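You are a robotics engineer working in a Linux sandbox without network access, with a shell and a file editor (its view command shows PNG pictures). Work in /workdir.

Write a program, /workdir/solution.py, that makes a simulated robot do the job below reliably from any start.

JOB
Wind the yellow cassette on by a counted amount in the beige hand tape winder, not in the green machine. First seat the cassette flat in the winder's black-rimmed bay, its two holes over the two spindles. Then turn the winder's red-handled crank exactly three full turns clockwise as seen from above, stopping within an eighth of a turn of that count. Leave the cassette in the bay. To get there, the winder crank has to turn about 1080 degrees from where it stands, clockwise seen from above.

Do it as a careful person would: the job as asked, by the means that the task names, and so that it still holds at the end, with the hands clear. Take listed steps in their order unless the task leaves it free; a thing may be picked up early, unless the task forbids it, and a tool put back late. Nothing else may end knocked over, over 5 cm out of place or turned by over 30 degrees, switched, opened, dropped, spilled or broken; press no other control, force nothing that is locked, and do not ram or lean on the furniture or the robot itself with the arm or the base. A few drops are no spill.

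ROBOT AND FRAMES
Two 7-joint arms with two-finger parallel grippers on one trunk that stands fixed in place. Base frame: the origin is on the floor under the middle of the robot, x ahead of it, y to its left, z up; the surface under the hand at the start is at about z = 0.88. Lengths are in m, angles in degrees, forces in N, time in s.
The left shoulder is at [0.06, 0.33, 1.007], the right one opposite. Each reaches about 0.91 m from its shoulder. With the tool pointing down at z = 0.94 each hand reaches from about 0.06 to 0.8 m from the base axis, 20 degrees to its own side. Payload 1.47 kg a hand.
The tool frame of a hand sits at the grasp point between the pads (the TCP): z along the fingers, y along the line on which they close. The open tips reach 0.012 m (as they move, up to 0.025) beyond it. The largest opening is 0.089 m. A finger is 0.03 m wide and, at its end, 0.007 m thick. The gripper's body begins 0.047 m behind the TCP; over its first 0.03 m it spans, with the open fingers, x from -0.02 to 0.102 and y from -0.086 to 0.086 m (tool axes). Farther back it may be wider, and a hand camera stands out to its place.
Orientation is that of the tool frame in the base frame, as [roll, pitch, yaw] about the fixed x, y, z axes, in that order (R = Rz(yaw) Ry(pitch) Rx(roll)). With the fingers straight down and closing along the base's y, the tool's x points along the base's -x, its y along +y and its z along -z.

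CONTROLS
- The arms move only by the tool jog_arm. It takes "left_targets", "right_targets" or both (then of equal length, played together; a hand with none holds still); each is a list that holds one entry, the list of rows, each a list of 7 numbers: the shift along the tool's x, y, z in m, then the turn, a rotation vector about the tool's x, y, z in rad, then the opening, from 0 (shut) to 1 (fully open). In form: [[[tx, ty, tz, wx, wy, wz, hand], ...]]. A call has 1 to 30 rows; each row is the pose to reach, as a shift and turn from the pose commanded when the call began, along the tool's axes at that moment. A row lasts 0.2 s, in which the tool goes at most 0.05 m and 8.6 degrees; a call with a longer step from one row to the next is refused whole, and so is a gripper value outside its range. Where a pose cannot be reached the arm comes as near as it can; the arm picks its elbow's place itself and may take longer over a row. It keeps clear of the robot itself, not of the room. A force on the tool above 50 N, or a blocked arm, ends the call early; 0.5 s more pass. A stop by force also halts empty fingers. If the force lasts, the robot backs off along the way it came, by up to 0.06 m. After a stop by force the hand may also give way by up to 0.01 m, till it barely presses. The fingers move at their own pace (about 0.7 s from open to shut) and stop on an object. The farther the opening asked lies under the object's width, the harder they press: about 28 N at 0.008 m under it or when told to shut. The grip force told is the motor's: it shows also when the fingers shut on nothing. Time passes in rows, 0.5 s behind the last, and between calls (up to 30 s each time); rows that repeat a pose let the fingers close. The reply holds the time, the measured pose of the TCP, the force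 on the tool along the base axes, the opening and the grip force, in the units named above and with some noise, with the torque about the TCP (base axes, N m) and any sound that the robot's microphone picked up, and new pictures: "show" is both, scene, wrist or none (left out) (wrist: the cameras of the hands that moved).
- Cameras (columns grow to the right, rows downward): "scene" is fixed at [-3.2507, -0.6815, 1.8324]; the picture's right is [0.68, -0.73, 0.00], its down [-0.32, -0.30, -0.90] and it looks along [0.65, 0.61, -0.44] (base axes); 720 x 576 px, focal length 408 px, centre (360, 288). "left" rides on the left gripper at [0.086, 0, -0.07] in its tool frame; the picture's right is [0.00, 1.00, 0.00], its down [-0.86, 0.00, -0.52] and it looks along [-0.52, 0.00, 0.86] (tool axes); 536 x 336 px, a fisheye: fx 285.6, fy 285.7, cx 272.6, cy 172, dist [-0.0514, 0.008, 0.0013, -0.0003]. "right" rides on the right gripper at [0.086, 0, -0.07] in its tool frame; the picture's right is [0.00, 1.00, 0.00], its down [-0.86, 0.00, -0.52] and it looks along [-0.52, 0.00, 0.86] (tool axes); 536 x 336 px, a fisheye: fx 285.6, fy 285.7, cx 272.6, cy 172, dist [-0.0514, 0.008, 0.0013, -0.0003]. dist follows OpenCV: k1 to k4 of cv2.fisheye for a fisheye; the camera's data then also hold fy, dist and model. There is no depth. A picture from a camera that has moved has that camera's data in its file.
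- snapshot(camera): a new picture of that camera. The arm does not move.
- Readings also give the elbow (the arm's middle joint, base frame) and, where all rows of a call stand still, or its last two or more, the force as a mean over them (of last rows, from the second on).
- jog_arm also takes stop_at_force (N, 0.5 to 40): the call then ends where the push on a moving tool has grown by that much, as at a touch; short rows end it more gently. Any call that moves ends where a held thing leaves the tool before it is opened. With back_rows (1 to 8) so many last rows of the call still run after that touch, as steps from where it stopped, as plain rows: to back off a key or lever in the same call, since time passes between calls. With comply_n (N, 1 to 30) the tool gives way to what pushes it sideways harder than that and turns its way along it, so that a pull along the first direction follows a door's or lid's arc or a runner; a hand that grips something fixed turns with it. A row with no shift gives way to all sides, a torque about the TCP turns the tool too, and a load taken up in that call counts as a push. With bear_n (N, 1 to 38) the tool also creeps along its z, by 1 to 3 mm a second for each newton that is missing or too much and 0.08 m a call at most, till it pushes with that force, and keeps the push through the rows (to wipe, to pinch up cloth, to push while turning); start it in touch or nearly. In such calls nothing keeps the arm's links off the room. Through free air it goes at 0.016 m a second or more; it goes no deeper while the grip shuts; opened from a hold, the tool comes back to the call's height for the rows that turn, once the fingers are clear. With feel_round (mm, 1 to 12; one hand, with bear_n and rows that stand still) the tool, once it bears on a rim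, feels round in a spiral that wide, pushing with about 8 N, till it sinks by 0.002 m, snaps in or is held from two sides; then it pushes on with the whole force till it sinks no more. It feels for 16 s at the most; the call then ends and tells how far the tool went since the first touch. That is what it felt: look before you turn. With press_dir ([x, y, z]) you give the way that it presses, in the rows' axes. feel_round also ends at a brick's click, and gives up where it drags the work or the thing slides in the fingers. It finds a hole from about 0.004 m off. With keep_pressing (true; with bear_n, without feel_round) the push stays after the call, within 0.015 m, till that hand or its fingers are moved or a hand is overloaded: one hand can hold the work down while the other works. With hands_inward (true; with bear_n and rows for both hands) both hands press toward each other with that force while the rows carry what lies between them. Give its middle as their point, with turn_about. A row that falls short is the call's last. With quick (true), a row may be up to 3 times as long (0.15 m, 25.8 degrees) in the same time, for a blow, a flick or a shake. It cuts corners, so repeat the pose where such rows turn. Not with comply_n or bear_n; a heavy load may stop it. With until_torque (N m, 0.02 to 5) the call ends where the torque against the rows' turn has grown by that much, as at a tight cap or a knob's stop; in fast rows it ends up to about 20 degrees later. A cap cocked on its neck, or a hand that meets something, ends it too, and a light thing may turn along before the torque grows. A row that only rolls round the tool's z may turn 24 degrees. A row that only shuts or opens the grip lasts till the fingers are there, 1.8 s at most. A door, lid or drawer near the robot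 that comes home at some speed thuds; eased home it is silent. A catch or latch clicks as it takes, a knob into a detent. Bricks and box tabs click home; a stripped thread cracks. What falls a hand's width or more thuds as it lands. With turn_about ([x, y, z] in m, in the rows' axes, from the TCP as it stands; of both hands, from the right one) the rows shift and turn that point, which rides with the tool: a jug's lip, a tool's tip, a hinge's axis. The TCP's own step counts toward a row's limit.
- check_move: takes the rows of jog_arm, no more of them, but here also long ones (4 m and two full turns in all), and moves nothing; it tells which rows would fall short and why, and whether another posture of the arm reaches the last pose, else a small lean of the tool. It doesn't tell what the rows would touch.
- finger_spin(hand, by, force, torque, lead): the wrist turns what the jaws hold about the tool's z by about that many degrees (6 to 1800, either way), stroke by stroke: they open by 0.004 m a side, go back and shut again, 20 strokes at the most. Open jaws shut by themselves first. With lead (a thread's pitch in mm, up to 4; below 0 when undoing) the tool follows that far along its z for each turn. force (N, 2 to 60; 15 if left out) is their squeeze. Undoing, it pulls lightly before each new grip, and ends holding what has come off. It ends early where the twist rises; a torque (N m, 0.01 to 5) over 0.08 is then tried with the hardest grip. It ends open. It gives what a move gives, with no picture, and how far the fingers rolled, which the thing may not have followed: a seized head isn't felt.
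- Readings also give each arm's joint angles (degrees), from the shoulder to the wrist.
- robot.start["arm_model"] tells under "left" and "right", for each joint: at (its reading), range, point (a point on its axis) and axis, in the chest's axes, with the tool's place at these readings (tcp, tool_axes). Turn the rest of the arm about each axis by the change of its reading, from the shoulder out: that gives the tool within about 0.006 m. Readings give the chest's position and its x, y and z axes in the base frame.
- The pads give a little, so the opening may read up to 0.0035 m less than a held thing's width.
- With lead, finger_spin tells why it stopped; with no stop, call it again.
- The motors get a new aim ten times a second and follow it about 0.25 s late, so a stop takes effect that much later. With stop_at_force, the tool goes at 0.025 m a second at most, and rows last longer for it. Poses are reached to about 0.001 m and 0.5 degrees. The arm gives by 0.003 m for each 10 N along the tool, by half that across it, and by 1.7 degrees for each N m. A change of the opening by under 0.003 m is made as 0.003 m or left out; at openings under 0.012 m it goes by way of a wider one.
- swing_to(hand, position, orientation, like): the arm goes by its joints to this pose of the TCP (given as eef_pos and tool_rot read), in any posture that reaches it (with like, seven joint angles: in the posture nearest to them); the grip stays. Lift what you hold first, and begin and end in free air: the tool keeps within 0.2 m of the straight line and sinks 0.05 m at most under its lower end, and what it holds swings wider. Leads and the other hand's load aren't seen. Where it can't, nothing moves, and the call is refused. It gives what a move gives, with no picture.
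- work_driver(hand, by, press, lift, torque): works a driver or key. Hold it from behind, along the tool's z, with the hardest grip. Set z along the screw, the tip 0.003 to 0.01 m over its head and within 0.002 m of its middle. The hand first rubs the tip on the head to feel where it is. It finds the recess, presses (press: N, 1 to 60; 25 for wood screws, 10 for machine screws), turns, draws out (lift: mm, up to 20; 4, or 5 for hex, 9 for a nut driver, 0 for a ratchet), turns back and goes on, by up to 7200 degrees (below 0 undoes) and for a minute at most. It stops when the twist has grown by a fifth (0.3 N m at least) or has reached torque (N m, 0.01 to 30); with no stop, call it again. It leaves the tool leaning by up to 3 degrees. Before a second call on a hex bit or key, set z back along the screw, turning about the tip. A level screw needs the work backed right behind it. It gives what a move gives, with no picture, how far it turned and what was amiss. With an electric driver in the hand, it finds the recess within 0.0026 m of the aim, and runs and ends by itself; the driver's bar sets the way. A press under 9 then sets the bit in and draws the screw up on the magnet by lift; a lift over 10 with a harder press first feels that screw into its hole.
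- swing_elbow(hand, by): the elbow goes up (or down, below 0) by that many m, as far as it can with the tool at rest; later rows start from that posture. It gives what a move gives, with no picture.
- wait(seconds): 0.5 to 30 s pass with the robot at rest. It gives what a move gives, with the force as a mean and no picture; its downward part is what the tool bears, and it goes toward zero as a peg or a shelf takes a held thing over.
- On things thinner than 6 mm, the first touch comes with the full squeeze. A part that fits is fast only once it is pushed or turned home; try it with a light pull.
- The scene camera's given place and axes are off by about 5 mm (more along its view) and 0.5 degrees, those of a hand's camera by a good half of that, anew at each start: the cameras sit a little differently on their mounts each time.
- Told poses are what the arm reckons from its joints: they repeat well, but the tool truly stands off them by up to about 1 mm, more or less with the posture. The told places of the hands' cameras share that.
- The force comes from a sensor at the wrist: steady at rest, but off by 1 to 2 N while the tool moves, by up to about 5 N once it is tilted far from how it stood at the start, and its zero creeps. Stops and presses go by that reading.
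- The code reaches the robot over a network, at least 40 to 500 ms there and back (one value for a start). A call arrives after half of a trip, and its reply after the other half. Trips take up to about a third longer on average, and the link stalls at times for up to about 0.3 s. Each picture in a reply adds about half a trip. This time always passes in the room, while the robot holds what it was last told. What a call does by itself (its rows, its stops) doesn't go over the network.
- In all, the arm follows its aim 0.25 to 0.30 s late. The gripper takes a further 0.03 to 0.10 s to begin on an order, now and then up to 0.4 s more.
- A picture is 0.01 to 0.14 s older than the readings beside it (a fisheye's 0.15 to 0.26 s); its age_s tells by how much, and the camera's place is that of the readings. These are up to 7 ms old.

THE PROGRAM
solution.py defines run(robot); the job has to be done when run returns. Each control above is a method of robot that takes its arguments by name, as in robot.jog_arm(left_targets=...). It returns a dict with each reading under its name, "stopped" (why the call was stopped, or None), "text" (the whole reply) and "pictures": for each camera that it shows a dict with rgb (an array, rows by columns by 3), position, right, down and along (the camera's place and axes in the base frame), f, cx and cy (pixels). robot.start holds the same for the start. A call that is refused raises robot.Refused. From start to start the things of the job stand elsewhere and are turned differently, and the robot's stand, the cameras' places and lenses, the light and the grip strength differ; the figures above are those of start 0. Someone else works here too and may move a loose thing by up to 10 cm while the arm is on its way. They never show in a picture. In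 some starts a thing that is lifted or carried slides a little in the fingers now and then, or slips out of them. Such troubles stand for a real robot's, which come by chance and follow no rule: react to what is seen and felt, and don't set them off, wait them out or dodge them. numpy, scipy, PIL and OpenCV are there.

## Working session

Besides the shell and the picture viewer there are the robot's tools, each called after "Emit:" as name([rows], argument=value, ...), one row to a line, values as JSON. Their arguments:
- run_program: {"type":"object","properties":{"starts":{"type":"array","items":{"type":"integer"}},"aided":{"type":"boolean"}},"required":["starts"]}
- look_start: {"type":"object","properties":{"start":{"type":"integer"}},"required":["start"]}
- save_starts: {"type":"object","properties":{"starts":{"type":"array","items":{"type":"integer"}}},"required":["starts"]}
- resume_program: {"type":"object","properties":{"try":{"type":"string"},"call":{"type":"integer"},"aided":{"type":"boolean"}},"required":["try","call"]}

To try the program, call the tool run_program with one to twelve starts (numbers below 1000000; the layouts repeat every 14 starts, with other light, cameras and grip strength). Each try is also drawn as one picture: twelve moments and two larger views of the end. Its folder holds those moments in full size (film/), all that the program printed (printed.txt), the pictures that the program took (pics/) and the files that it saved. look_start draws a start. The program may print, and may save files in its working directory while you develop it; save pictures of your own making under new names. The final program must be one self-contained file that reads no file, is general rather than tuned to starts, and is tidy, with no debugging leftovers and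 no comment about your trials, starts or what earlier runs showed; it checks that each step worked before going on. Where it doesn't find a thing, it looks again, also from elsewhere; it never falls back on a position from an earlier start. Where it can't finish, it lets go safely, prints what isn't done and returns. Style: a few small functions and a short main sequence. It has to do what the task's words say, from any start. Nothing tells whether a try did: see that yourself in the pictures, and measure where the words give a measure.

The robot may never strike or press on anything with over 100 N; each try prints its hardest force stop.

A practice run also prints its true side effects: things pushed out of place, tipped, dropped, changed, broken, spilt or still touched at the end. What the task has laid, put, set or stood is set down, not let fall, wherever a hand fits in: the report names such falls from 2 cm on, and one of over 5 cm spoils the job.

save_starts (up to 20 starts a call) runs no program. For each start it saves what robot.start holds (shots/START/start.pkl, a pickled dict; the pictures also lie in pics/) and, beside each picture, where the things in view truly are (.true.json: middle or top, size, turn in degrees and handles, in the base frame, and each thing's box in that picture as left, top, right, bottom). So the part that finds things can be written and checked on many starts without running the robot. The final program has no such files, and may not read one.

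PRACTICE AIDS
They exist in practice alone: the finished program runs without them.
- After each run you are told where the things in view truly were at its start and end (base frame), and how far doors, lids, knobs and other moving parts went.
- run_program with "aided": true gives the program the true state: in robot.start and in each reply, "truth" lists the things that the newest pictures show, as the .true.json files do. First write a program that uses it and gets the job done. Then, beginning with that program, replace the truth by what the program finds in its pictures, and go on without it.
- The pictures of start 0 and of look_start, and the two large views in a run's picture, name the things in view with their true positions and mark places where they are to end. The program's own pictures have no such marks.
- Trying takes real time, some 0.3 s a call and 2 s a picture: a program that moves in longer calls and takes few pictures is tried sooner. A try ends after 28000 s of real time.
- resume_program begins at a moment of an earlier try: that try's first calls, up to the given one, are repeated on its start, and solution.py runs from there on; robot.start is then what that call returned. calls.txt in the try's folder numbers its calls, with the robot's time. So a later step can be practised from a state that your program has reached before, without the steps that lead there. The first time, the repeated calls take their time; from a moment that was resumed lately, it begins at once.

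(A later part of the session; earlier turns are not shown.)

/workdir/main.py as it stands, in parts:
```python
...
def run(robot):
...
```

Emit:
run_program(starts=[147,148,149,150,151,152,153])

```text
start 147: the program ran to its end; ended at 204 s after 96 calls; force stops 0; side effects: none; picture: runs/033_start147/film.png
truly, at the start (base frame, m): cassette middle [0.393, 0.121, 0.886], turned -113.0 degrees; winder bay top [0.53, 0.16, 0.92], turned -90.0 degrees; winder crank middle [0.525, 0.005, 0.945], turned to 0.0 degrees (shut 0.0, open 360.0); cassette middle [0.35, -0.115, 0.886], turned 90.0 degrees; polisher lid middle [0.507, -0.29, 0.94], turned to -0.0 degrees (shut 0.0, open 100.0); polisher drive hub middle [0.52, -0.29, 0.927], turned to 0.0 degrees (shut 0.0, open 360.0); polisher crank middle [0.52, -0.464, 0.95], turned to 0.0 degrees (shut 0.0, open 360.0)
truly, at the end (base frame, m): cassette middle [0.53, 0.161, 0.926], turned -90.0 degrees; winder bay top [0.53, 0.16, 0.92], turned -90.0 degrees; winder crank middle [0.525, 0.005, 0.945], turned to 1080.1 degrees (shut 0.0, open 360.0); polisher crank middle [0.52, -0.464, 0.95], turned to 0.0 degrees (shut 0.0, open 360.0); polisher lid middle [0.507, -0.29, 0.94], turned to -0.0 degrees (shut 0.0, open 100.0); badge blank middle [0.53, 0.47, 0.882], turned -90.0 degrees; polisher drive hub middle [0.52, -0.29, 0.927], turned to 0.0 degrees (shut 0.0, open 360.0); badge blank middle [0.44, 0.47, 0.882], turned -90.0 degrees; cassette middle [0.35, -0.115, 0.886], turned 90.0 degrees; badge blank middle [0.35, 0.47, 0.882], turned -90.0 degrees
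truly, parts that move: winder crank turns from 0 (shut) to 360 (open) degrees: 0 at the start, 0 to 1080.2 on the way, 1080.1 at the end; polisher lid turns from 0 (shut) to 100 (open) degrees: -0 at the start, -0 to -0 on the way, -0 at the end; polisher drive hub turns from 0 (shut) to 360 (open) degrees: 0 at the start, 0 to 0 on the way, 0 at the end; polisher crank turns from 0 (shut) to 360 (open) degrees: 0 at the start, 0 to 0 on the way, 0 at the end; winder spindle turns from 0 (shut) to 360 (open) degrees: 0 at the start, 0 to 0 on the way, 0 at the end
Done: the cassette is seated and wound on by three turns.

start 148: the program ran to its end; ended at 185 s after 96 calls; force stops 0; side effects: none; picture: runs/033_start148/film.png
truly, at the start (base frame, m): cassette middle [0.402, -0.086, 0.886], turned -82.0 degrees; winder bay top [0.48, 0.16, 0.92], turned -90.0 degrees; winder crank middle [0.475, 0.005, 0.945], turned to 0.0 degrees (shut 0.0, open 360.0); polisher lid middle [0.457, -0.29, 0.94], turned to -0.0 degrees (shut 0.0, open 100.0); cassette middle [0.3, -0.21, 0.886], turned 90.0 degrees; polisher drive hub middle [0.47, -0.29, 0.927], turned to 0.0 degrees (shut 0.0, open 360.0); polisher crank middle [0.47, -0.464, 0.95], turned to 0.0 degrees (shut 0.0, open 360.0)
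truly, at the end (base frame, m): cassette middle [0.481, 0.161, 0.926], turned -90.0 degrees; winder bay top [0.48, 0.16, 0.92], turned -90.0 degrees; winder crank middle [0.475, 0.005, 0.945], turned to 1079.0 degrees (shut 0.0, open 360.0); polisher crank middle [0.47, -0.464, 0.95], turned to 0.0 degrees (shut 0.0, open 360.0); polisher lid middle [0.457, -0.29, 0.94], turned to -0.0 degrees (shut 0.0, open 100.0); polisher drive hub middle [0.47, -0.29, 0.927], turned to 0.0 degrees (shut 0.0, open 360.0); badge blank middle [0.48, 0.47, 0.882], turned -90.0 degrees; badge blank middle [0.39, 0.47, 0.882], turned -90.0 degrees; cassette middle [0.3, -0.21, 0.886], turned 90.0 degrees; badge blank middle [0.3, 0.47, 0.882], turned -90.0 degrees
truly, parts that move: winder crank turns from 0 (shut) to 360 (open) degrees: 0 at the start, -0.1 to 1079 on the way, 1079 at the end; polisher lid turns from 0 (shut) to 100 (open) degrees: -0 at the start, -0 to -0 on the way, -0 at the end; polisher drive hub turns from 0 (shut) to 360 (open) degrees: 0 at the start, 0 to 0 on the way, 0 at the end; polisher crank turns from 0 (shut) to 360 (open) degrees: 0 at the start, 0 to 0 on the way, 0 at the end; winder spindle turns from 0 (shut) to 360 (open) degrees: 0 at the start, 0 to 0 on the way, 0 at the end
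Done: the cassette is seated and wound on by three turns.

start 149: the program ran to its end; ended at 292 s after 161 calls; force stops 0; side effects: none; picture: runs/033_start149/film.png
truly, at the start (base frame, m): cassette middle [0.32, 0.111, 0.886], turned 136.0 degrees; winder bay top [0.53, 0.16, 0.92], turned -90.0 degrees; drive duplicator middle [-2.748, 0.451, 0.891], turned -108.0 degrees; winder crank middle [0.525, 0.005, 0.945], turned to 0.0 degrees (shut 0.0, open 360.0); cassette middle [0.35, -0.126, 0.886], turned 90.0 degrees; polisher lid middle [0.507, -0.29, 0.94], turned to -0.0 degrees (shut 0.0, open 100.0); polisher drive hub middle [0.52, -0.29, 0.927], turned to 0.0 degrees (shut 0.0, open 360.0); polisher crank middle [0.52, -0.464, 0.95], turned to 0.0 degrees (shut 0.0, open 360.0); badge blank middle [0.35, 0.47, 0.882], turned -90.0 degrees; badge blank middle [0.44, 0.47, 0.882], turned -90.0 degrees
truly, at the end (base frame, m): cassette middle [0.531, 0.16, 0.926], turned -90.0 degrees; winder bay top [0.53, 0.16, 0.92], turned -90.0 degrees; drive duplicator middle [-2.748, 0.451, 0.891], turned -108.0 degrees; winder crank middle [0.525, 0.005, 0.945], turned to 1080.0 degrees (shut 0.0, open 360.0); polisher crank middle [0.52, -0.464, 0.95], turned to 0.0 degrees (shut 0.0, open 360.0); polisher lid middle [0.507, -0.29, 0.94], turned to -0.0 degrees (shut 0.0, open 100.0); badge blank middle [0.53, 0.47, 0.882], turned -90.0 degrees; polisher drive hub middle [0.52, -0.29, 0.927], turned to 0.0 degrees (shut 0.0, open 360.0); badge blank middle [0.44, 0.47, 0.882], turned -90.0 degrees; cassette middle [0.35, -0.126, 0.886], turned 90.0 degrees; badge blank middle [0.35, 0.47, 0.882], turned -90.0 degrees
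truly, parts that move: winder crank turns from 0 (shut) to 360 (open) degrees: 0 at the start, 0 to 1080 on the way, 1080 at the end; polisher lid turns from 0 (shut) to 100 (open) degrees: -0 at the start, -0 to -0 on the way, -0 at the end; polisher drive hub turns from 0 (shut) to 360 (open) degrees: 0 at the start, 0 to 0 on the way, 0 at the end; polisher crank turns from 0 (shut) to 360 (open) degrees: 0 at the start, 0 to 0 on the way, 0 at the end; winder spindle turns from 0 (shut) to 360 (open) degrees: 0 at the start, 0 to 0 on the way, 0 at the end
Done: the cassette is seated and wound on by three turns.

start 150: the program ran to its end; ended at 329 s after 173 calls; force stops 0; side effects: none; picture: runs/033_start150/film.png
truly, at the start (base frame, m): cassette middle [0.365, 0.346, 0.886], turned 70.0 degrees; winder bay top [0.48, 0.16, 0.92], turned -90.0 degrees; drive duplicator middle [-2.88, 0.51, 0.891], turned -93.0 degrees; winder crank middle [0.475, 0.005, 0.945], turned to 0.0 degrees (shut 0.0, open 360.0); polisher lid middle [0.457, -0.29, 0.94], turned to -0.0 degrees (shut 0.0, open 100.0); polisher drive hub middle [0.47, -0.29, 0.927], turned to 0.0 degrees (shut 0.0, open 360.0); cassette middle [0.3, 0.103, 0.886], turned 90.0 degrees; badge blank middle [0.3, 0.47, 0.882], turned -90.0 degrees; badge blank middle [0.39, 0.47, 0.882], turned -90.0 degrees; polisher crank middle [0.47, -0.464, 0.95], turned to 0.0 degrees (shut 0.0, open 360.0); badge blank middle [0.48, 0.47, 0.882], turned -90.0 degrees
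truly, at the end (base frame, m): cassette middle [0.48, 0.159, 0.926], turned -90.0 degrees; winder bay top [0.48, 0.16, 0.92], turned -90.0 degrees; drive duplicator middle [-2.88, 0.51, 0.891], turned -93.0 degrees; winder crank middle [0.476, 0.005, 0.945], turned to 1077.8 degrees (shut 0.0, open 360.0); cassette middle [0.3, 0.103, 0.886], turned 90.0 degrees; polisher crank middle [0.47, -0.464, 0.95], turned to 0.0 degrees (shut 0.0, open 360.0); polisher lid middle [0.457, -0.29, 0.94], turned to -0.0 degrees (shut 0.0, open 100.0); polisher drive hub middle [0.47, -0.29, 0.927], turned to 0.0 degrees (shut 0.0, open 360.0); badge blank middle [0.48, 0.47, 0.882], turned -90.0 degrees; badge blank middle [0.39, 0.47, 0.882], turned -90.0 degrees; badge blank middle [0.3, 0.47, 0.882], turned -90.0 degrees
truly, parts that move: winder crank turns from 0 (shut) to 360 (open) degrees: 0 at the start, -1.1 to 1077.9 on the way, 1077.8 at the end; polisher lid turns from 0 (shut) to 100 (open) degrees: -0 at the start, -0 to -0 on the way, -0 at the end; polisher drive hub turns from 0 (shut) to 360 (open) degrees: 0 at the start, 0 to 0 on the way, 0 at the end; polisher crank turns from 0 (shut) to 360 (open) degrees: 0 at the start, 0 to 0 on the way, 0 at the end; winder spindle turns from 0 (shut) to 360 (open) degrees: 0 at the start, -1.1 to 183.2 on the way, 183.2 at the end
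Done: the cassette is seated and wound on by three turns.

start 151: the program ran to its end; ended at 213 s after 119 calls; force stops 0; side effects: none; picture: runs/033_start151/film.png
truly, at the start (base frame, m): cassette middle [0.234, 0.139, 0.886], turned 49.0 degrees; winder bay top [0.48, 0.16, 0.92], turned -90.0 degrees; drive duplicator middle [-2.789, 0.434, 0.891], turned -90.0 degrees; winder crank middle [0.475, 0.005, 0.945], turned to 0.0 degrees (shut 0.0, open 360.0); cassette middle [0.3, 0.001, 0.886], turned 90.0 degrees; polisher lid middle [0.457, -0.29, 0.94], turned to -0.0 degrees (shut 0.0, open 100.0); polisher drive hub middle [0.47, -0.29, 0.927], turned to 0.0 degrees (shut 0.0, open 360.0); badge blank middle [0.39, 0.47, 0.882], turned -90.0 degrees; badge blank middle [0.3, 0.47, 0.882], turned -90.0 degrees; badge blank middle [0.48, 0.47, 0.882], turned -90.0 degrees; polisher crank middle [0.47, -0.464, 0.95], turned to 0.0 degrees (shut 0.0, open 360.0)
truly, at the end (base frame, m): cassette middle [0.481, 0.161, 0.926], turned -90.0 degrees; winder bay top [0.48, 0.16, 0.92], turned -90.0 degrees; drive duplicator middle [-2.789, 0.434, 0.891], turned -90.0 degrees; winder crank middle [0.476, 0.005, 0.945], turned to 1078.2 degrees (shut 0.0, open 360.0); polisher crank middle [0.47, -0.464, 0.95], turned to 0.0 degrees (shut 0.0, open 360.0); cassette middle [0.3, 0.001, 0.886], turned 90.0 degrees; polisher lid middle [0.457, -0.29, 0.94], turned to -0.0 degrees (shut 0.0, open 100.0); polisher drive hub middle [0.47, -0.29, 0.927], turned to 0.0 degrees (shut 0.0, open 360.0); badge blank middle [0.48, 0.47, 0.882], turned -90.0 degrees; badge blank middle [0.39, 0.47, 0.882], turned -90.0 degrees; badge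 blank middle [0.3, 0.47, 0.882], turned -90.0 degrees
truly, parts that move: winder crank turns from 0 (shut) to 360 (open) degrees: 0 at the start, 0 to 1078.2 on the way, 1078.2 at the end; polisher lid turns from 0 (shut) to 100 (open) degrees: -0 at the start, -0 to -0 on the way, -0 at the end; polisher drive hub turns from 0 (shut) to 360 (open) degrees: 0 at the start, 0 to 0 on the way, 0 at the end; polisher crank turns from 0 (shut) to 360 (open) degrees: 0 at the start, 0 to 0 on the way, 0 at the end; winder spindle turns from 0 (shut) to 360 (open) degrees: 0 at the start, 0 to 0 on the way, 0 at the end
Done: the cassette is seated and wound on by three turns.

start 152: the program ran to its end; ended at 291 s after 137 calls; force stops 0; side effects: none; picture: runs/033_start152/film.png
truly, at the start (base frame, m): cassette middle [0.329, 0.367, 0.886], turned -15.0 degrees; winder bay top [0.48, 0.16, 0.92], turned -90.0 degrees; winder crank middle [0.475, 0.005, 0.945], turned to 0.0 degrees (shut 0.0, open 360.0); cassette middle [0.3, 0.093, 0.886], turned 90.0 degrees; polisher lid middle [0.457, -0.29, 0.94], turned to -0.0 degrees (shut 0.0, open 100.0); polisher drive hub middle [0.47, -0.29, 0.927], turned to 0.0 degrees (shut 0.0, open 360.0); badge blank middle [0.3, 0.47, 0.882], turned -90.0 degrees; badge blank middle [0.39, 0.47, 0.882], turned -90.0 degrees; badge blank middle [0.48, 0.47, 0.882], turned -90.0 degrees
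truly, at the end (base frame, m): cassette middle [0.48, 0.16, 0.926], turned -90.0 degrees; winder bay top [0.48, 0.16, 0.92], turned -90.0 degrees; winder crank middle [0.475, 0.005, 0.945], turned to 1080.8 degrees (shut 0.0, open 360.0); cassette middle [0.3, 0.093, 0.886], turned 90.0 degrees; polisher crank middle [0.47, -0.464, 0.95], turned to 0.0 degrees (shut 0.0, open 360.0); polisher lid middle [0.457, -0.29, 0.94], turned to -0.0 degrees (shut 0.0, open 100.0); polisher drive hub middle [0.47, -0.29, 0.927], turned to 0.0 degrees (shut 0.0, open 360.0); badge blank middle [0.48, 0.47, 0.882], turned -90.0 degrees; badge blank middle [0.39, 0.47, 0.882], turned -90.0 degrees; badge blank middle [0.3, 0.47, 0.882], turned -90.0 degrees
truly, parts that move: winder crank turns from 0 (shut) to 360 (open) degrees: 0 at the start, -0.1 to 1080.8 on the way, 1080.8 at the end; polisher lid turns from 0 (shut) to 100 (open) degrees: -0 at the start, -0 to -0 on the way, -0 at the end; polisher drive hub turns from 0 (shut) to 360 (open) degrees: 0 at the start, 0 to 0 on the way, 0 at the end; polisher crank turns from 0 (shut) to 360 (open) degrees: 0 at the start, 0 to 0 on the way, 0 at the end; winder spindle turns from 0 (shut) to 360 (open) degrees: 0 at the start, 0 to 0 on the way, 0 at the end; badge press ram slides from 0 (shut) to 78 (open) mm: -0 at the start, -0 to -0 on the way, -0 at the end; badge press lever turns from 0 (shut) to 60 (open) degrees: -0 at the start, -0 to -0 on the way, -0 at the end
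Done: the cassette is seated and wound on by three turns.

start 153: the program ran to its end; ended at 184 s after 95 calls; force stops 0; side effects: none; picture: runs/033_start153/film.png
truly, at the start (base frame, m): cassette middle [0.308, 0.224, 0.886], turned -16.0 degrees; winder bay top [0.48, 0.21, 0.92], turned -90.0 degrees; drive duplicator middle [-2.86, 0.612, 0.891], turned -134.0 degrees; winder crank middle [0.475, 0.055, 0.945], turned to 0.0 degrees (shut 0.0, open 360.0); polisher lid middle [0.457, -0.24, 0.94], turned to -0.0 degrees (shut 0.0, open 100.0); polisher drive hub middle [0.47, -0.24, 0.927], turned to 0.0 degrees (shut 0.0, open 360.0); cassette middle [0.3, -0.065, 0.886], turned 90.0 degrees; polisher crank middle [0.47, -0.414, 0.95], turned to 0.0 degrees (shut 0.0, open 360.0)
truly, at the end (base frame, m): cassette middle [0.481, 0.211, 0.926], turned -90.0 degrees; winder bay top [0.48, 0.21, 0.92], turned -90.0 degrees; drive duplicator middle [-2.86, 0.612, 0.891], turned -134.0 degrees; winder crank middle [0.475, 0.055, 0.945], turned to 1079.0 degrees (shut 0.0, open 360.0); polisher crank middle [0.47, -0.414, 0.95], turned to 0.0 degrees (shut 0.0, open 360.0); polisher lid middle [0.457, -0.24, 0.94], turned to -0.0 degrees (shut 0.0, open 100.0); badge blank middle [0.48, 0.52, 0.882], turned -90.0 degrees; polisher drive hub middle [0.47, -0.24, 0.927], turned to 0.0 degrees (shut 0.0, open 360.0); badge blank middle [0.39, 0.52, 0.882], turned -90.0 degrees; cassette middle [0.3, -0.065, 0.886], turned 90.0 degrees; badge blank middle [0.3, 0.52, 0.882], turned -90.0 degrees
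truly, parts that move: winder crank turns from 0 (shut) to 360 (open) degrees: 0 at the start, 0 to 1079 on the way, 1079 at the end; polisher lid turns from 0 (shut) to 100 (open) degrees: -0 at the start, -0 to -0 on the way, -0 at the end; polisher drive hub turns from 0 (shut) to 360 (open) degrees: 0 at the start, 0 to 0 on the way, 0 at the end; polisher crank turns from 0 (shut) to 360 (open) degrees: 0 at the start, 0 to 0 on the way, 0 at the end; winder spindle turns from 0 (shut) to 360 (open) degrees: 0 at the start, 0 to 0 on the way, 0 at the end
Done: the cassette is seated and wound on by three turns.
```

Emit:
run_program(starts=[154,155,156,157,158,159,160])

```text
start 154: the program ran to its end; ended at 203 s after 100 calls; force stops 0; side effects: none; picture: runs/034_start154/film.png
truly, at the start (base frame, m): cassette middle [0.228, 0.071, 0.886], turned -58.0 degrees; winder bay top [0.48, 0.16, 0.92], turned -90.0 degrees; winder crank middle [0.475, 0.005, 0.945], turned to 0.0 degrees (shut 0.0, open 360.0); polisher lid middle [0.457, -0.29, 0.94], turned to -0.0 degrees (shut 0.0, open 100.0); polisher drive hub middle [0.47, -0.29, 0.927], turned to 0.0 degrees (shut 0.0, open 360.0); cassette middle [0.3, -0.199, 0.886], turned 90.0 degrees; polisher crank middle [0.47, -0.464, 0.95], turned to 0.0 degrees (shut 0.0, open 360.0); badge blank middle [0.39, 0.47, 0.882], turned -90.0 degrees; badge blank middle [0.3, 0.47, 0.882], turned -90.0 degrees
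truly, at the end (base frame, m): cassette middle [0.48, 0.161, 0.926], turned -90.0 degrees; winder bay top [0.48, 0.16, 0.92], turned -90.0 degrees; winder crank middle [0.476, 0.005, 0.945], turned to 1078.0 degrees (shut 0.0, open 360.0); polisher crank middle [0.47, -0.464, 0.95], turned to 0.0 degrees (shut 0.0, open 360.0); polisher lid middle [0.457, -0.29, 0.94], turned to -0.0 degrees (shut 0.0, open 100.0); badge blank middle [0.48, 0.47, 0.882], turned -90.0 degrees; polisher drive hub middle [0.47, -0.29, 0.927], turned to 0.0 degrees (shut 0.0, open 360.0); badge blank middle [0.39, 0.47, 0.882], turned -90.0 degrees; badge blank middle [0.3, 0.47, 0.882], turned -90.0 degrees; cassette middle [0.3, -0.199, 0.886], turned 90.0 degrees
truly, parts that move: winder crank turns from 0 (shut) to 360 (open) degrees: 0 at the start, -0.3 to 1078 on the way, 1078 at the end; polisher lid turns from 0 (shut) to 100 (open) degrees: -0 at the start, -0 to -0 on the way, -0 at the end; polisher drive hub turns from 0 (shut) to 360 (open) degrees: 0 at the start, 0 to 0 on the way, 0 at the end; polisher crank turns from 0 (shut) to 360 (open) degrees: 0 at the start, 0 to 0 on the way, 0 at the end; winder spindle turns from 0 (shut) to 360 (open) degrees: 0 at the start, 0 to 0 on the way, 0 at the end
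Done: the cassette is seated and wound on by three turns.

start 155: the program ran to its end; ended at 311 s after 142 calls; force stops 0; side effects: none; picture: runs/034_start155/film.png
truly, at the start (base frame, m): cassette middle [0.225, -0.074, 0.886], turned -177.0 degrees; winder bay top [0.48, 0.16, 0.92], turned -90.0 degrees; drive duplicator middle [-2.801, 0.553, 0.891], turned -106.0 degrees; winder crank middle [0.475, 0.005, 0.945], turned to 0.0 degrees (shut 0.0, open 360.0); polisher lid middle [0.457, -0.29, 0.94], turned to -0.0 degrees (shut 0.0, open 100.0); cassette middle [0.3, -0.219, 0.886], turned 90.0 degrees; polisher drive hub middle [0.47, -0.29, 0.927], turned to 0.0 degrees (shut 0.0, open 360.0); polisher crank middle [0.47, -0.464, 0.95], turned to 0.0 degrees (shut 0.0, open 360.0); badge blank middle [0.39, 0.47, 0.882], turned -90.0 degrees; badge blank middle [0.3, 0.47, 0.882], turned -90.0 degrees
truly, at the end (base frame, m): cassette middle [0.48, 0.161, 0.926], turned -90.0 degrees; winder bay top [0.48, 0.16, 0.92], turned -90.0 degrees; drive duplicator middle [-2.801, 0.553, 0.891], turned -106.0 degrees; winder crank middle [0.475, 0.005, 0.945], turned to 1079.2 degrees (shut 0.0, open 360.0); polisher crank middle [0.47, -0.464, 0.95], turned to 0.0 degrees (shut 0.0, open 360.0); polisher lid middle [0.457, -0.29, 0.94], turned to -0.0 degrees (shut 0.0, open 100.0); polisher drive hub middle [0.47, -0.29, 0.927], turned to 0.0 degrees (shut 0.0, open 360.0); badge blank middle [0.48, 0.47, 0.882], turned -90.0 degrees; cassette middle [0.3, -0.219, 0.886], turned 90.0 degrees; badge blank middle [0.39, 0.47, 0.882], turned -90.0 degrees; badge blank middle [0.3, 0.47, 0.882], turned -90.0 degrees
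truly, parts that move: winder crank turns from 0 (shut) to 360 (open) degrees: 0 at the start, -1.4 to 1079.2 on the way, 1079.2 at the end; polisher lid turns from 0 (shut) to 100 (open) degrees: -0 at the start, -0 to -0 on the way, -0 at the end; polisher drive hub turns from 0 (shut) to 360 (open) degrees: 0 at the start, 0 to 0 on the way, 0 at the end; polisher crank turns from 0 (shut) to 360 (open) degrees: 0 at the start, 0 to 0 on the way, 0 at the end; winder spindle turns from 0 (shut) to 360 (open) degrees: 0 at the start, 0 to 0 on the way, 0 at the end
Done: the cassette is seated and wound on by three turns.

start 156: the program ran to its end; ended at 227 s after 104 calls; force stops 0; side effects: none; picture: runs/034_start156/film.png
truly, at the start (base frame, m): cassette middle [0.468, 0.312, 0.886], turned 158.0 degrees; winder bay top [0.53, 0.16, 0.92], turned -90.0 degrees; winder crank middle [0.525, 0.005, 0.945], turned to 0.0 degrees (shut 0.0, open 360.0); cassette middle [0.35, 0.097, 0.886], turned 90.0 degrees; polisher lid middle [0.507, -0.29, 0.94], turned to -0.0 degrees (shut 0.0, open 100.0); polisher drive hub middle [0.52, -0.29, 0.927], turned to 0.0 degrees (shut 0.0, open 360.0); badge blank middle [0.35, 0.47, 0.882], turned -90.0 degrees; badge blank middle [0.44, 0.47, 0.882], turned -90.0 degrees; badge blank middle [0.53, 0.47, 0.882], turned -90.0 degrees; polisher crank middle [0.52, -0.464, 0.95], turned to 0.0 degrees (shut 0.0, open 360.0)
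truly, at the end (base frame, m): cassette middle [0.53, 0.159, 0.926], turned -90.0 degrees; winder bay top [0.53, 0.16, 0.92], turned -90.0 degrees; winder crank middle [0.525, 0.005, 0.945], turned to 1079.6 degrees (shut 0.0, open 360.0); cassette middle [0.35, 0.097, 0.886], turned 90.0 degrees; polisher crank middle [0.52, -0.464, 0.95], turned to 0.0 degrees (shut 0.0, open 360.0); polisher lid middle [0.507, -0.29, 0.94], turned to -0.0 degrees (shut 0.0, open 100.0); badge blank middle [0.53, 0.47, 0.882], turned -90.0 degrees; polisher drive hub middle [0.52, -0.29, 0.927], turned to 0.0 degrees (shut 0.0, open 360.0); badge blank middle [0.44, 0.47, 0.882], turned -90.0 degrees; badge blank middle [0.35, 0.47, 0.882], turned -90.0 degrees
truly, parts that move: winder crank turns from 0 (shut) to 360 (open) degrees: 0 at the start, 0 to 1079.6 on the way, 1079.6 at the end; polisher lid turns from 0 (shut) to 100 (open) degrees: -0 at the start, -0 to -0 on the way, -0 at the end; polisher drive hub turns from 0 (shut) to 360 (open) degrees: 0 at the start, 0 to 0 on the way, 0 at the end; polisher crank turns from 0 (shut) to 360 (open) degrees: 0 at the start, 0 to 0 on the way, 0 at the end; winder spindle turns from 0 (shut) to 360 (open) degrees: 0 at the start, 0 to 183.5 on the way, 183.5 at the end; badge press ram slides from 0 (shut) to 78 (open) mm: -0 at the start, -0 to -0 on the way, -0 at the end
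Done: the cassette is seated and wound on by three turns.

start 157: the program ran to its end; ended at 186 s after 94 calls; force stops 0; side effects: none; picture: runs/034_start157/film.png
truly, at the start (base frame, m): cassette middle [0.295, 0.238, 0.886], turned 170.0 degrees; winder bay top [0.48, 0.16, 0.92], turned -90.0 degrees; drive duplicator middle [-2.798, 0.601, 0.891], turned -114.0 degrees; winder crank middle [0.475, 0.005, 0.945], turned to 0.0 degrees (shut 0.0, open 360.0); cassette middle [0.3, 0.093, 0.886], turned 90.0 degrees; polisher lid middle [0.457, -0.29, 0.94], turned to -0.0 degrees (shut 0.0, open 100.0); polisher drive hub middle [0.47, -0.29, 0.927], turned to 0.0 degrees (shut 0.0, open 360.0); badge blank middle [0.3, 0.47, 0.882], turned -90.0 degrees; badge blank middle [0.39, 0.47, 0.882], turned -90.0 degrees; badge blank middle [0.48, 0.47, 0.882], turned -90.0 degrees
truly, at the end (base frame, m): cassette middle [0.481, 0.16, 0.926], turned -90.0 degrees; winder bay top [0.48, 0.16, 0.92], turned -90.0 degrees; drive duplicator middle [-2.798, 0.601, 0.891], turned -114.0 degrees; winder crank middle [0.476, 0.005, 0.945], turned to 1078.6 degrees (shut 0.0, open 360.0); cassette middle [0.3, 0.093, 0.886], turned 90.0 degrees; polisher crank middle [0.47, -0.464, 0.95], turned to 0.0 degrees (shut 0.0, open 360.0); polisher lid middle [0.457, -0.29, 0.94], turned to -0.0 degrees (shut 0.0, open 100.0); polisher drive hub middle [0.47, -0.29, 0.927], turned to 0.0 degrees (shut 0.0, open 360.0); badge blank middle [0.48, 0.47, 0.882], turned -90.0 degrees; badge blank middle [0.39, 0.47, 0.882], turned -90.0 degrees; badge blank middle [0.3, 0.47, 0.882], turned -90.0 degrees
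truly, parts that move: winder crank turns from 0 (shut) to 360 (open) degrees: 0 at the start, 0 to 1078.6 on the way, 1078.6 at the end; polisher lid turns from 0 (shut) to 100 (open) degrees: -0 at the start, -0 to -0 on the way, -0 at the end; polisher drive hub turns from 0 (shut) to 360 (open) degrees: 0 at the start, 0 to 0 on the way, 0 at the end; polisher crank turns from 0 (shut) to 360 (open) degrees: 0 at the start, 0 to 0 on the way, 0 at the end; winder spindle turns from 0 (shut) to 360 (open) degrees: 0 at the start, 0 to 183.1 on the way, 183.1 at the end
Done: the cassette is seated and wound on by three turns.

start 158: the program ran to its end; ended at 270 s after 120 calls; force stops 0; side effects: none; picture: runs/034_start158/film.png
truly, at the start (base frame, m): cassette middle [0.381, 0.327, 0.886], turned 82.0 degrees; winder bay top [0.48, 0.16, 0.92], turned -90.0 degrees; drive duplicator middle [-2.892, 0.555, 0.891], turned -141.0 degrees; winder crank middle [0.475, 0.005, 0.945], turned to 0.0 degrees (shut 0.0, open 360.0); polisher lid middle [0.457, -0.29, 0.94], turned to -0.0 degrees (shut 0.0, open 100.0); cassette middle [0.3, 0.145, 0.886], turned 90.0 degrees; polisher drive hub middle [0.47, -0.29, 0.927], turned to 0.0 degrees (shut 0.0, open 360.0); badge blank middle [0.3, 0.47, 0.882], turned -90.0 degrees; badge blank middle [0.39, 0.47, 0.882], turned -90.0 degrees; badge blank middle [0.48, 0.47, 0.882], turned -90.0 degrees; polisher crank middle [0.47, -0.464, 0.95], turned to 0.0 degrees (shut 0.0, open 360.0)
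truly, at the end (base frame, m): cassette middle [0.481, 0.16, 0.926], turned -90.0 degrees; winder bay top [0.48, 0.16, 0.92], turned -90.0 degrees; drive duplicator middle [-2.892, 0.555, 0.891], turned -141.0 degrees; winder crank middle [0.476, 0.005, 0.945], turned to 1078.8 degrees (shut 0.0, open 360.0); cassette middle [0.3, 0.145, 0.886], turned 90.0 degrees; polisher crank middle [0.47, -0.464, 0.95], turned to 0.0 degrees (shut 0.0, open 360.0); polisher lid middle [0.457, -0.29, 0.94], turned to -0.0 degrees (shut 0.0, open 100.0); polisher drive hub middle [0.47, -0.29, 0.927], turned to 0.0 degrees (shut 0.0, open 360.0); badge blank middle [0.48, 0.47, 0.882], turned -90.0 degrees; badge blank middle [0.39, 0.47, 0.882], turned -90.0 degrees; badge blank middle [0.3, 0.47, 0.882], turned -90.0 degrees
truly, parts that move: winder crank turns from 0 (shut) to 360 (open) degrees: 0 at the start, -1 to 1078.9 on the way, 1078.8 at the end; polisher lid turns from 0 (shut) to 100 (open) degrees: -0 at the start, -0 to -0 on the way, -0 at the end; polisher drive hub turns from 0 (shut) to 360 (open) degrees: 0 at the start, 0 to 0 on the way, 0 at the end; polisher crank turns from 0 (shut) to 360 (open) degrees: 0 at the start, 0 to 0 on the way, 0 at the end; winder spindle turns from 0 (shut) to 360 (open) degrees: 0 at the start, 0 to 0 on the way, 0 at the end; badge press ram slides from 0 (shut) to 78 (open) mm: -0 at the start, -0 to -0 on the way, -0 at the end
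Done: the cassette is seated and wound on by three turns.

start 159: the program ran to its end; ended at 267 s after 120 calls; force stops 0; side effects: none; picture: runs/034_start159/film.png
truly, at the start (base frame, m): cassette middle [0.354, 0.201, 0.886], turned -173.0 degrees; winder bay top [0.53, 0.11, 0.92], turned -90.0 degrees; winder crank middle [0.525, -0.045, 0.945], turned to 0.0 degrees (shut 0.0, open 360.0); polisher lid middle [0.507, -0.34, 0.94], turned to -0.0 degrees (shut 0.0, open 100.0); polisher drive hub middle [0.52, -0.34, 0.927], turned to 0.0 degrees (shut 0.0, open 360.0); cassette middle [0.35, 0.045, 0.886], turned 90.0 degrees; badge blank middle [0.35, 0.42, 0.882], turned -90.0 degrees; badge blank middle [0.44, 0.42, 0.882], turned -90.0 degrees
truly, at the end (base frame, m): cassette middle [0.53, 0.111, 0.926], turned -90.0 degrees; winder bay top [0.53, 0.11, 0.92], turned -90.0 degrees; winder crank middle [0.526, -0.045, 0.945], turned to 1078.2 degrees (shut 0.0, open 360.0); cassette middle [0.35, 0.045, 0.886], turned 90.0 degrees; polisher crank middle [0.52, -0.514, 0.95], turned to 0.0 degrees (shut 0.0, open 360.0); polisher lid middle [0.507, -0.34, 0.94], turned to -0.0 degrees (shut 0.0, open 100.0); polisher drive hub middle [0.52, -0.34, 0.927], turned to 0.0 degrees (shut 0.0, open 360.0); badge blank middle [0.53, 0.42, 0.882], turned -90.0 degrees; badge blank middle [0.44, 0.42, 0.882], turned -90.0 degrees; badge blank middle [0.35, 0.42, 0.882], turned -90.0 degrees
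truly, parts that move: winder crank turns from 0 (shut) to 360 (open) degrees: 0 at the start, -2 to 1078.2 on the way, 1078.2 at the end; polisher lid turns from 0 (shut) to 100 (open) degrees: -0 at the start, -0 to -0 on the way, -0 at the end; polisher drive hub turns from 0 (shut) to 360 (open) degrees: 0 at the start, 0 to 0 on the way, 0 at the end; polisher crank turns from 0 (shut) to 360 (open) degrees: 0 at the start, 0 to 0 on the way, 0 at the end; winder spindle turns from 0 (shut) to 360 (open) degrees: 0 at the start, 0 to 0 on the way, 0 at the end; badge press ram slides from 0 (shut) to 78 (open) mm: -0 at the start, -0 to -0 on the way, -0 at the end
Done: the cassette is seated and wound on by three turns.

start 160: the program ran to its end; ended at 211 s after 115 calls; force stops 0; side effects: none; picture: runs/034_start160/film.png
truly, at the start (base frame, m): cassette middle [0.269, 0.233, 0.886], turned -78.0 degrees; winder bay top [0.48, 0.16, 0.92], turned -90.0 degrees; winder crank middle [0.475, 0.005, 0.945], turned to 0.0 degrees (shut 0.0, open 360.0); polisher lid middle [0.457, -0.29, 0.94], turned to -0.0 degrees (shut 0.0, open 100.0); polisher drive hub middle [0.47, -0.29, 0.927], turned to 0.0 degrees (shut 0.0, open 360.0); cassette middle [0.3, 0.059, 0.886], turned 90.0 degrees; badge blank middle [0.39, 0.47, 0.882], turned -90.0 degrees; badge blank middle [0.48, 0.47, 0.882], turned -90.0 degrees; badge blank middle [0.3, 0.47, 0.882], turned -90.0 degrees; badge press lever middle [0.571, 0.65, 1.255], turned to -0.0 degrees (shut 0.0, open 60.0)
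truly, at the end (base frame, m): cassette middle [0.48, 0.159, 0.926], turned -90.0 degrees; winder bay top [0.48, 0.16, 0.92], turned -90.0 degrees; winder crank middle [0.475, 0.005, 0.945], turned to 1079.4 degrees (shut 0.0, open 360.0); cassette middle [0.3, 0.059, 0.886], turned 90.0 degrees; polisher crank middle [0.47, -0.464, 0.95], turned to 0.0 degrees (shut 0.0, open 360.0); polisher lid middle [0.457, -0.29, 0.94], turned to -0.0 degrees (shut 0.0, open 100.0); badge blank middle [0.48, 0.47, 0.882], turned -90.0 degrees; badge blank middle [0.39, 0.47, 0.882], turned -90.0 degrees; polisher drive hub middle [0.47, -0.29, 0.927], turned to 0.0 degrees (shut 0.0, open 360.0); badge blank middle [0.3, 0.47, 0.882], turned -90.0 degrees
truly, parts that move: winder crank turns from 0 (shut) to 360 (open) degrees: 0 at the start, 0 to 1079.4 on the way, 1079.4 at the end; polisher lid turns from 0 (shut) to 100 (open) degrees: -0 at the start, -0 to -0 on the way, -0 at the end; polisher drive hub turns from 0 (shut) to 360 (open) degrees: 0 at the start, 0 to 0 on the way, 0 at the end; badge press lever turns from 0 (shut) to 60 (open) degrees: -0 at the start, -0 to -0 on the way, -0 at the end; polisher crank turns from 0 (shut) to 360 (open) degrees: 0 at the start, 0 to 0 on the way, 0 at the end; winder spindle turns from 0 (shut) to 360 (open) degrees: 0 at the start, 0 to 183.8 on the way, 183.8 at the end; badge press ram slides from 0 (shut) to 78 (open) mm: -0 at the start, -0 to -0 on the way, -0 at the end
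Done: the cassette is seated and wound on by three turns.
```

```bash
cd /workdir && cat > sheet.py <<'E'
import cv2,glob,numpy as np,sys
def sheet(run,w=268,h=168,cols=7):
    fs=sorted(glob.glob(f'runs/{run}/pics/*_left.png'))[4:-7]
    ims=[]
    for f in fs:
        im=cv2.resize(cv2.imread(f),(w,h),interpolation=cv2.INTER_AREA); cv2.putText(im,run[-3:]+':'+f[-12:-9],(4,16),0,0.5,(0,0,255),2); ims.append(im)
    while len(ims)%cols: ims.append(np.zeros_like(ims[0]))
    return np.vstack([np.hstack(ims[i:i+cols]) for i in range(0,len(ims),cols)])
cv2.imwrite(sys.argv[1],np.vstack([sheet(r) for r in sys.argv[2:]]))
E
python3 sheet.py sh_a.png 033_start149 033_start150; python3 sheet.py sh_b.png 033_start151 033_start152
```

```text
(no output)
```

View /workdir/sh_a.png

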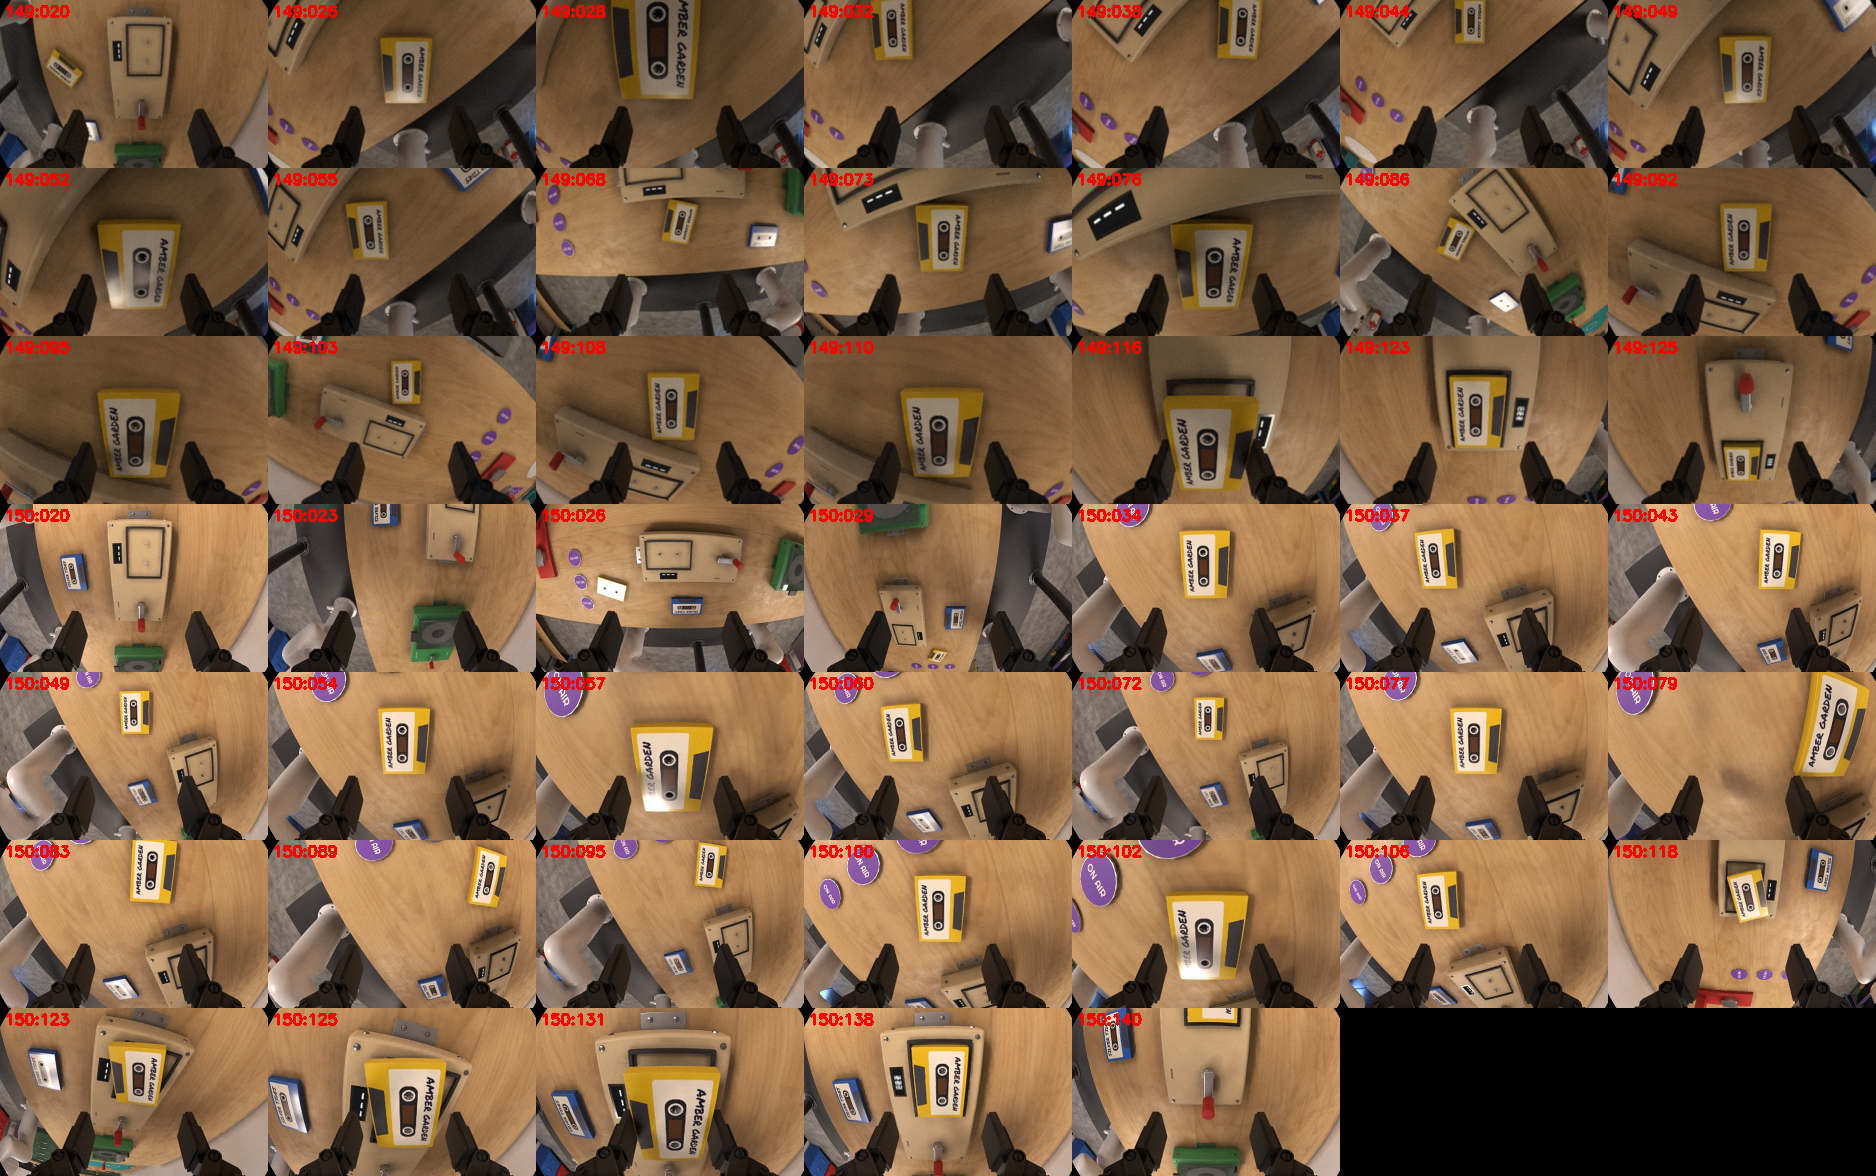

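View /workdir/sh_b.png

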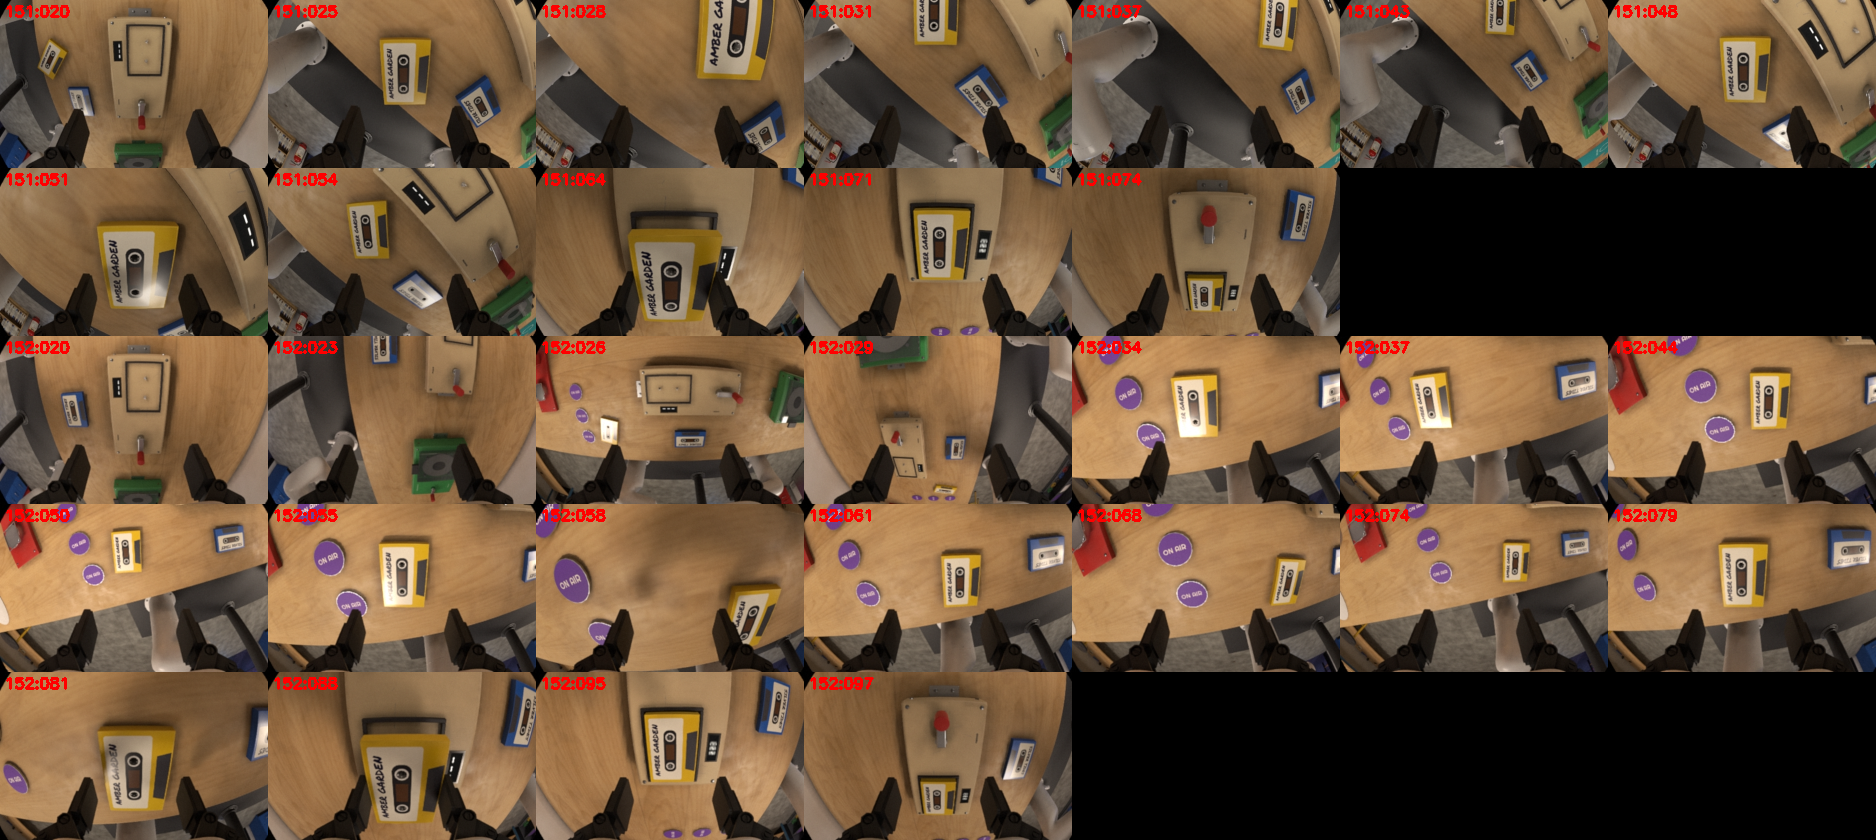

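```bash
cd /workdir && python3 sheet.py sh_a.png 034_start155 034_start158 034_start159; python3 sheet.py sh_b.png 034_start160 034_start156 034_start154 033_start147 033_start148 033_start153 034_start157; md5sum solution.py final_v2.py; cmp solution.py runs/034_start160/solution.py && echo same
```

```text
a3a1e4729346f0a4c146b339e4fdcef2  solution.py
a3a1e4729346f0a4c146b339e4fdcef2  final_v2.py
same
```

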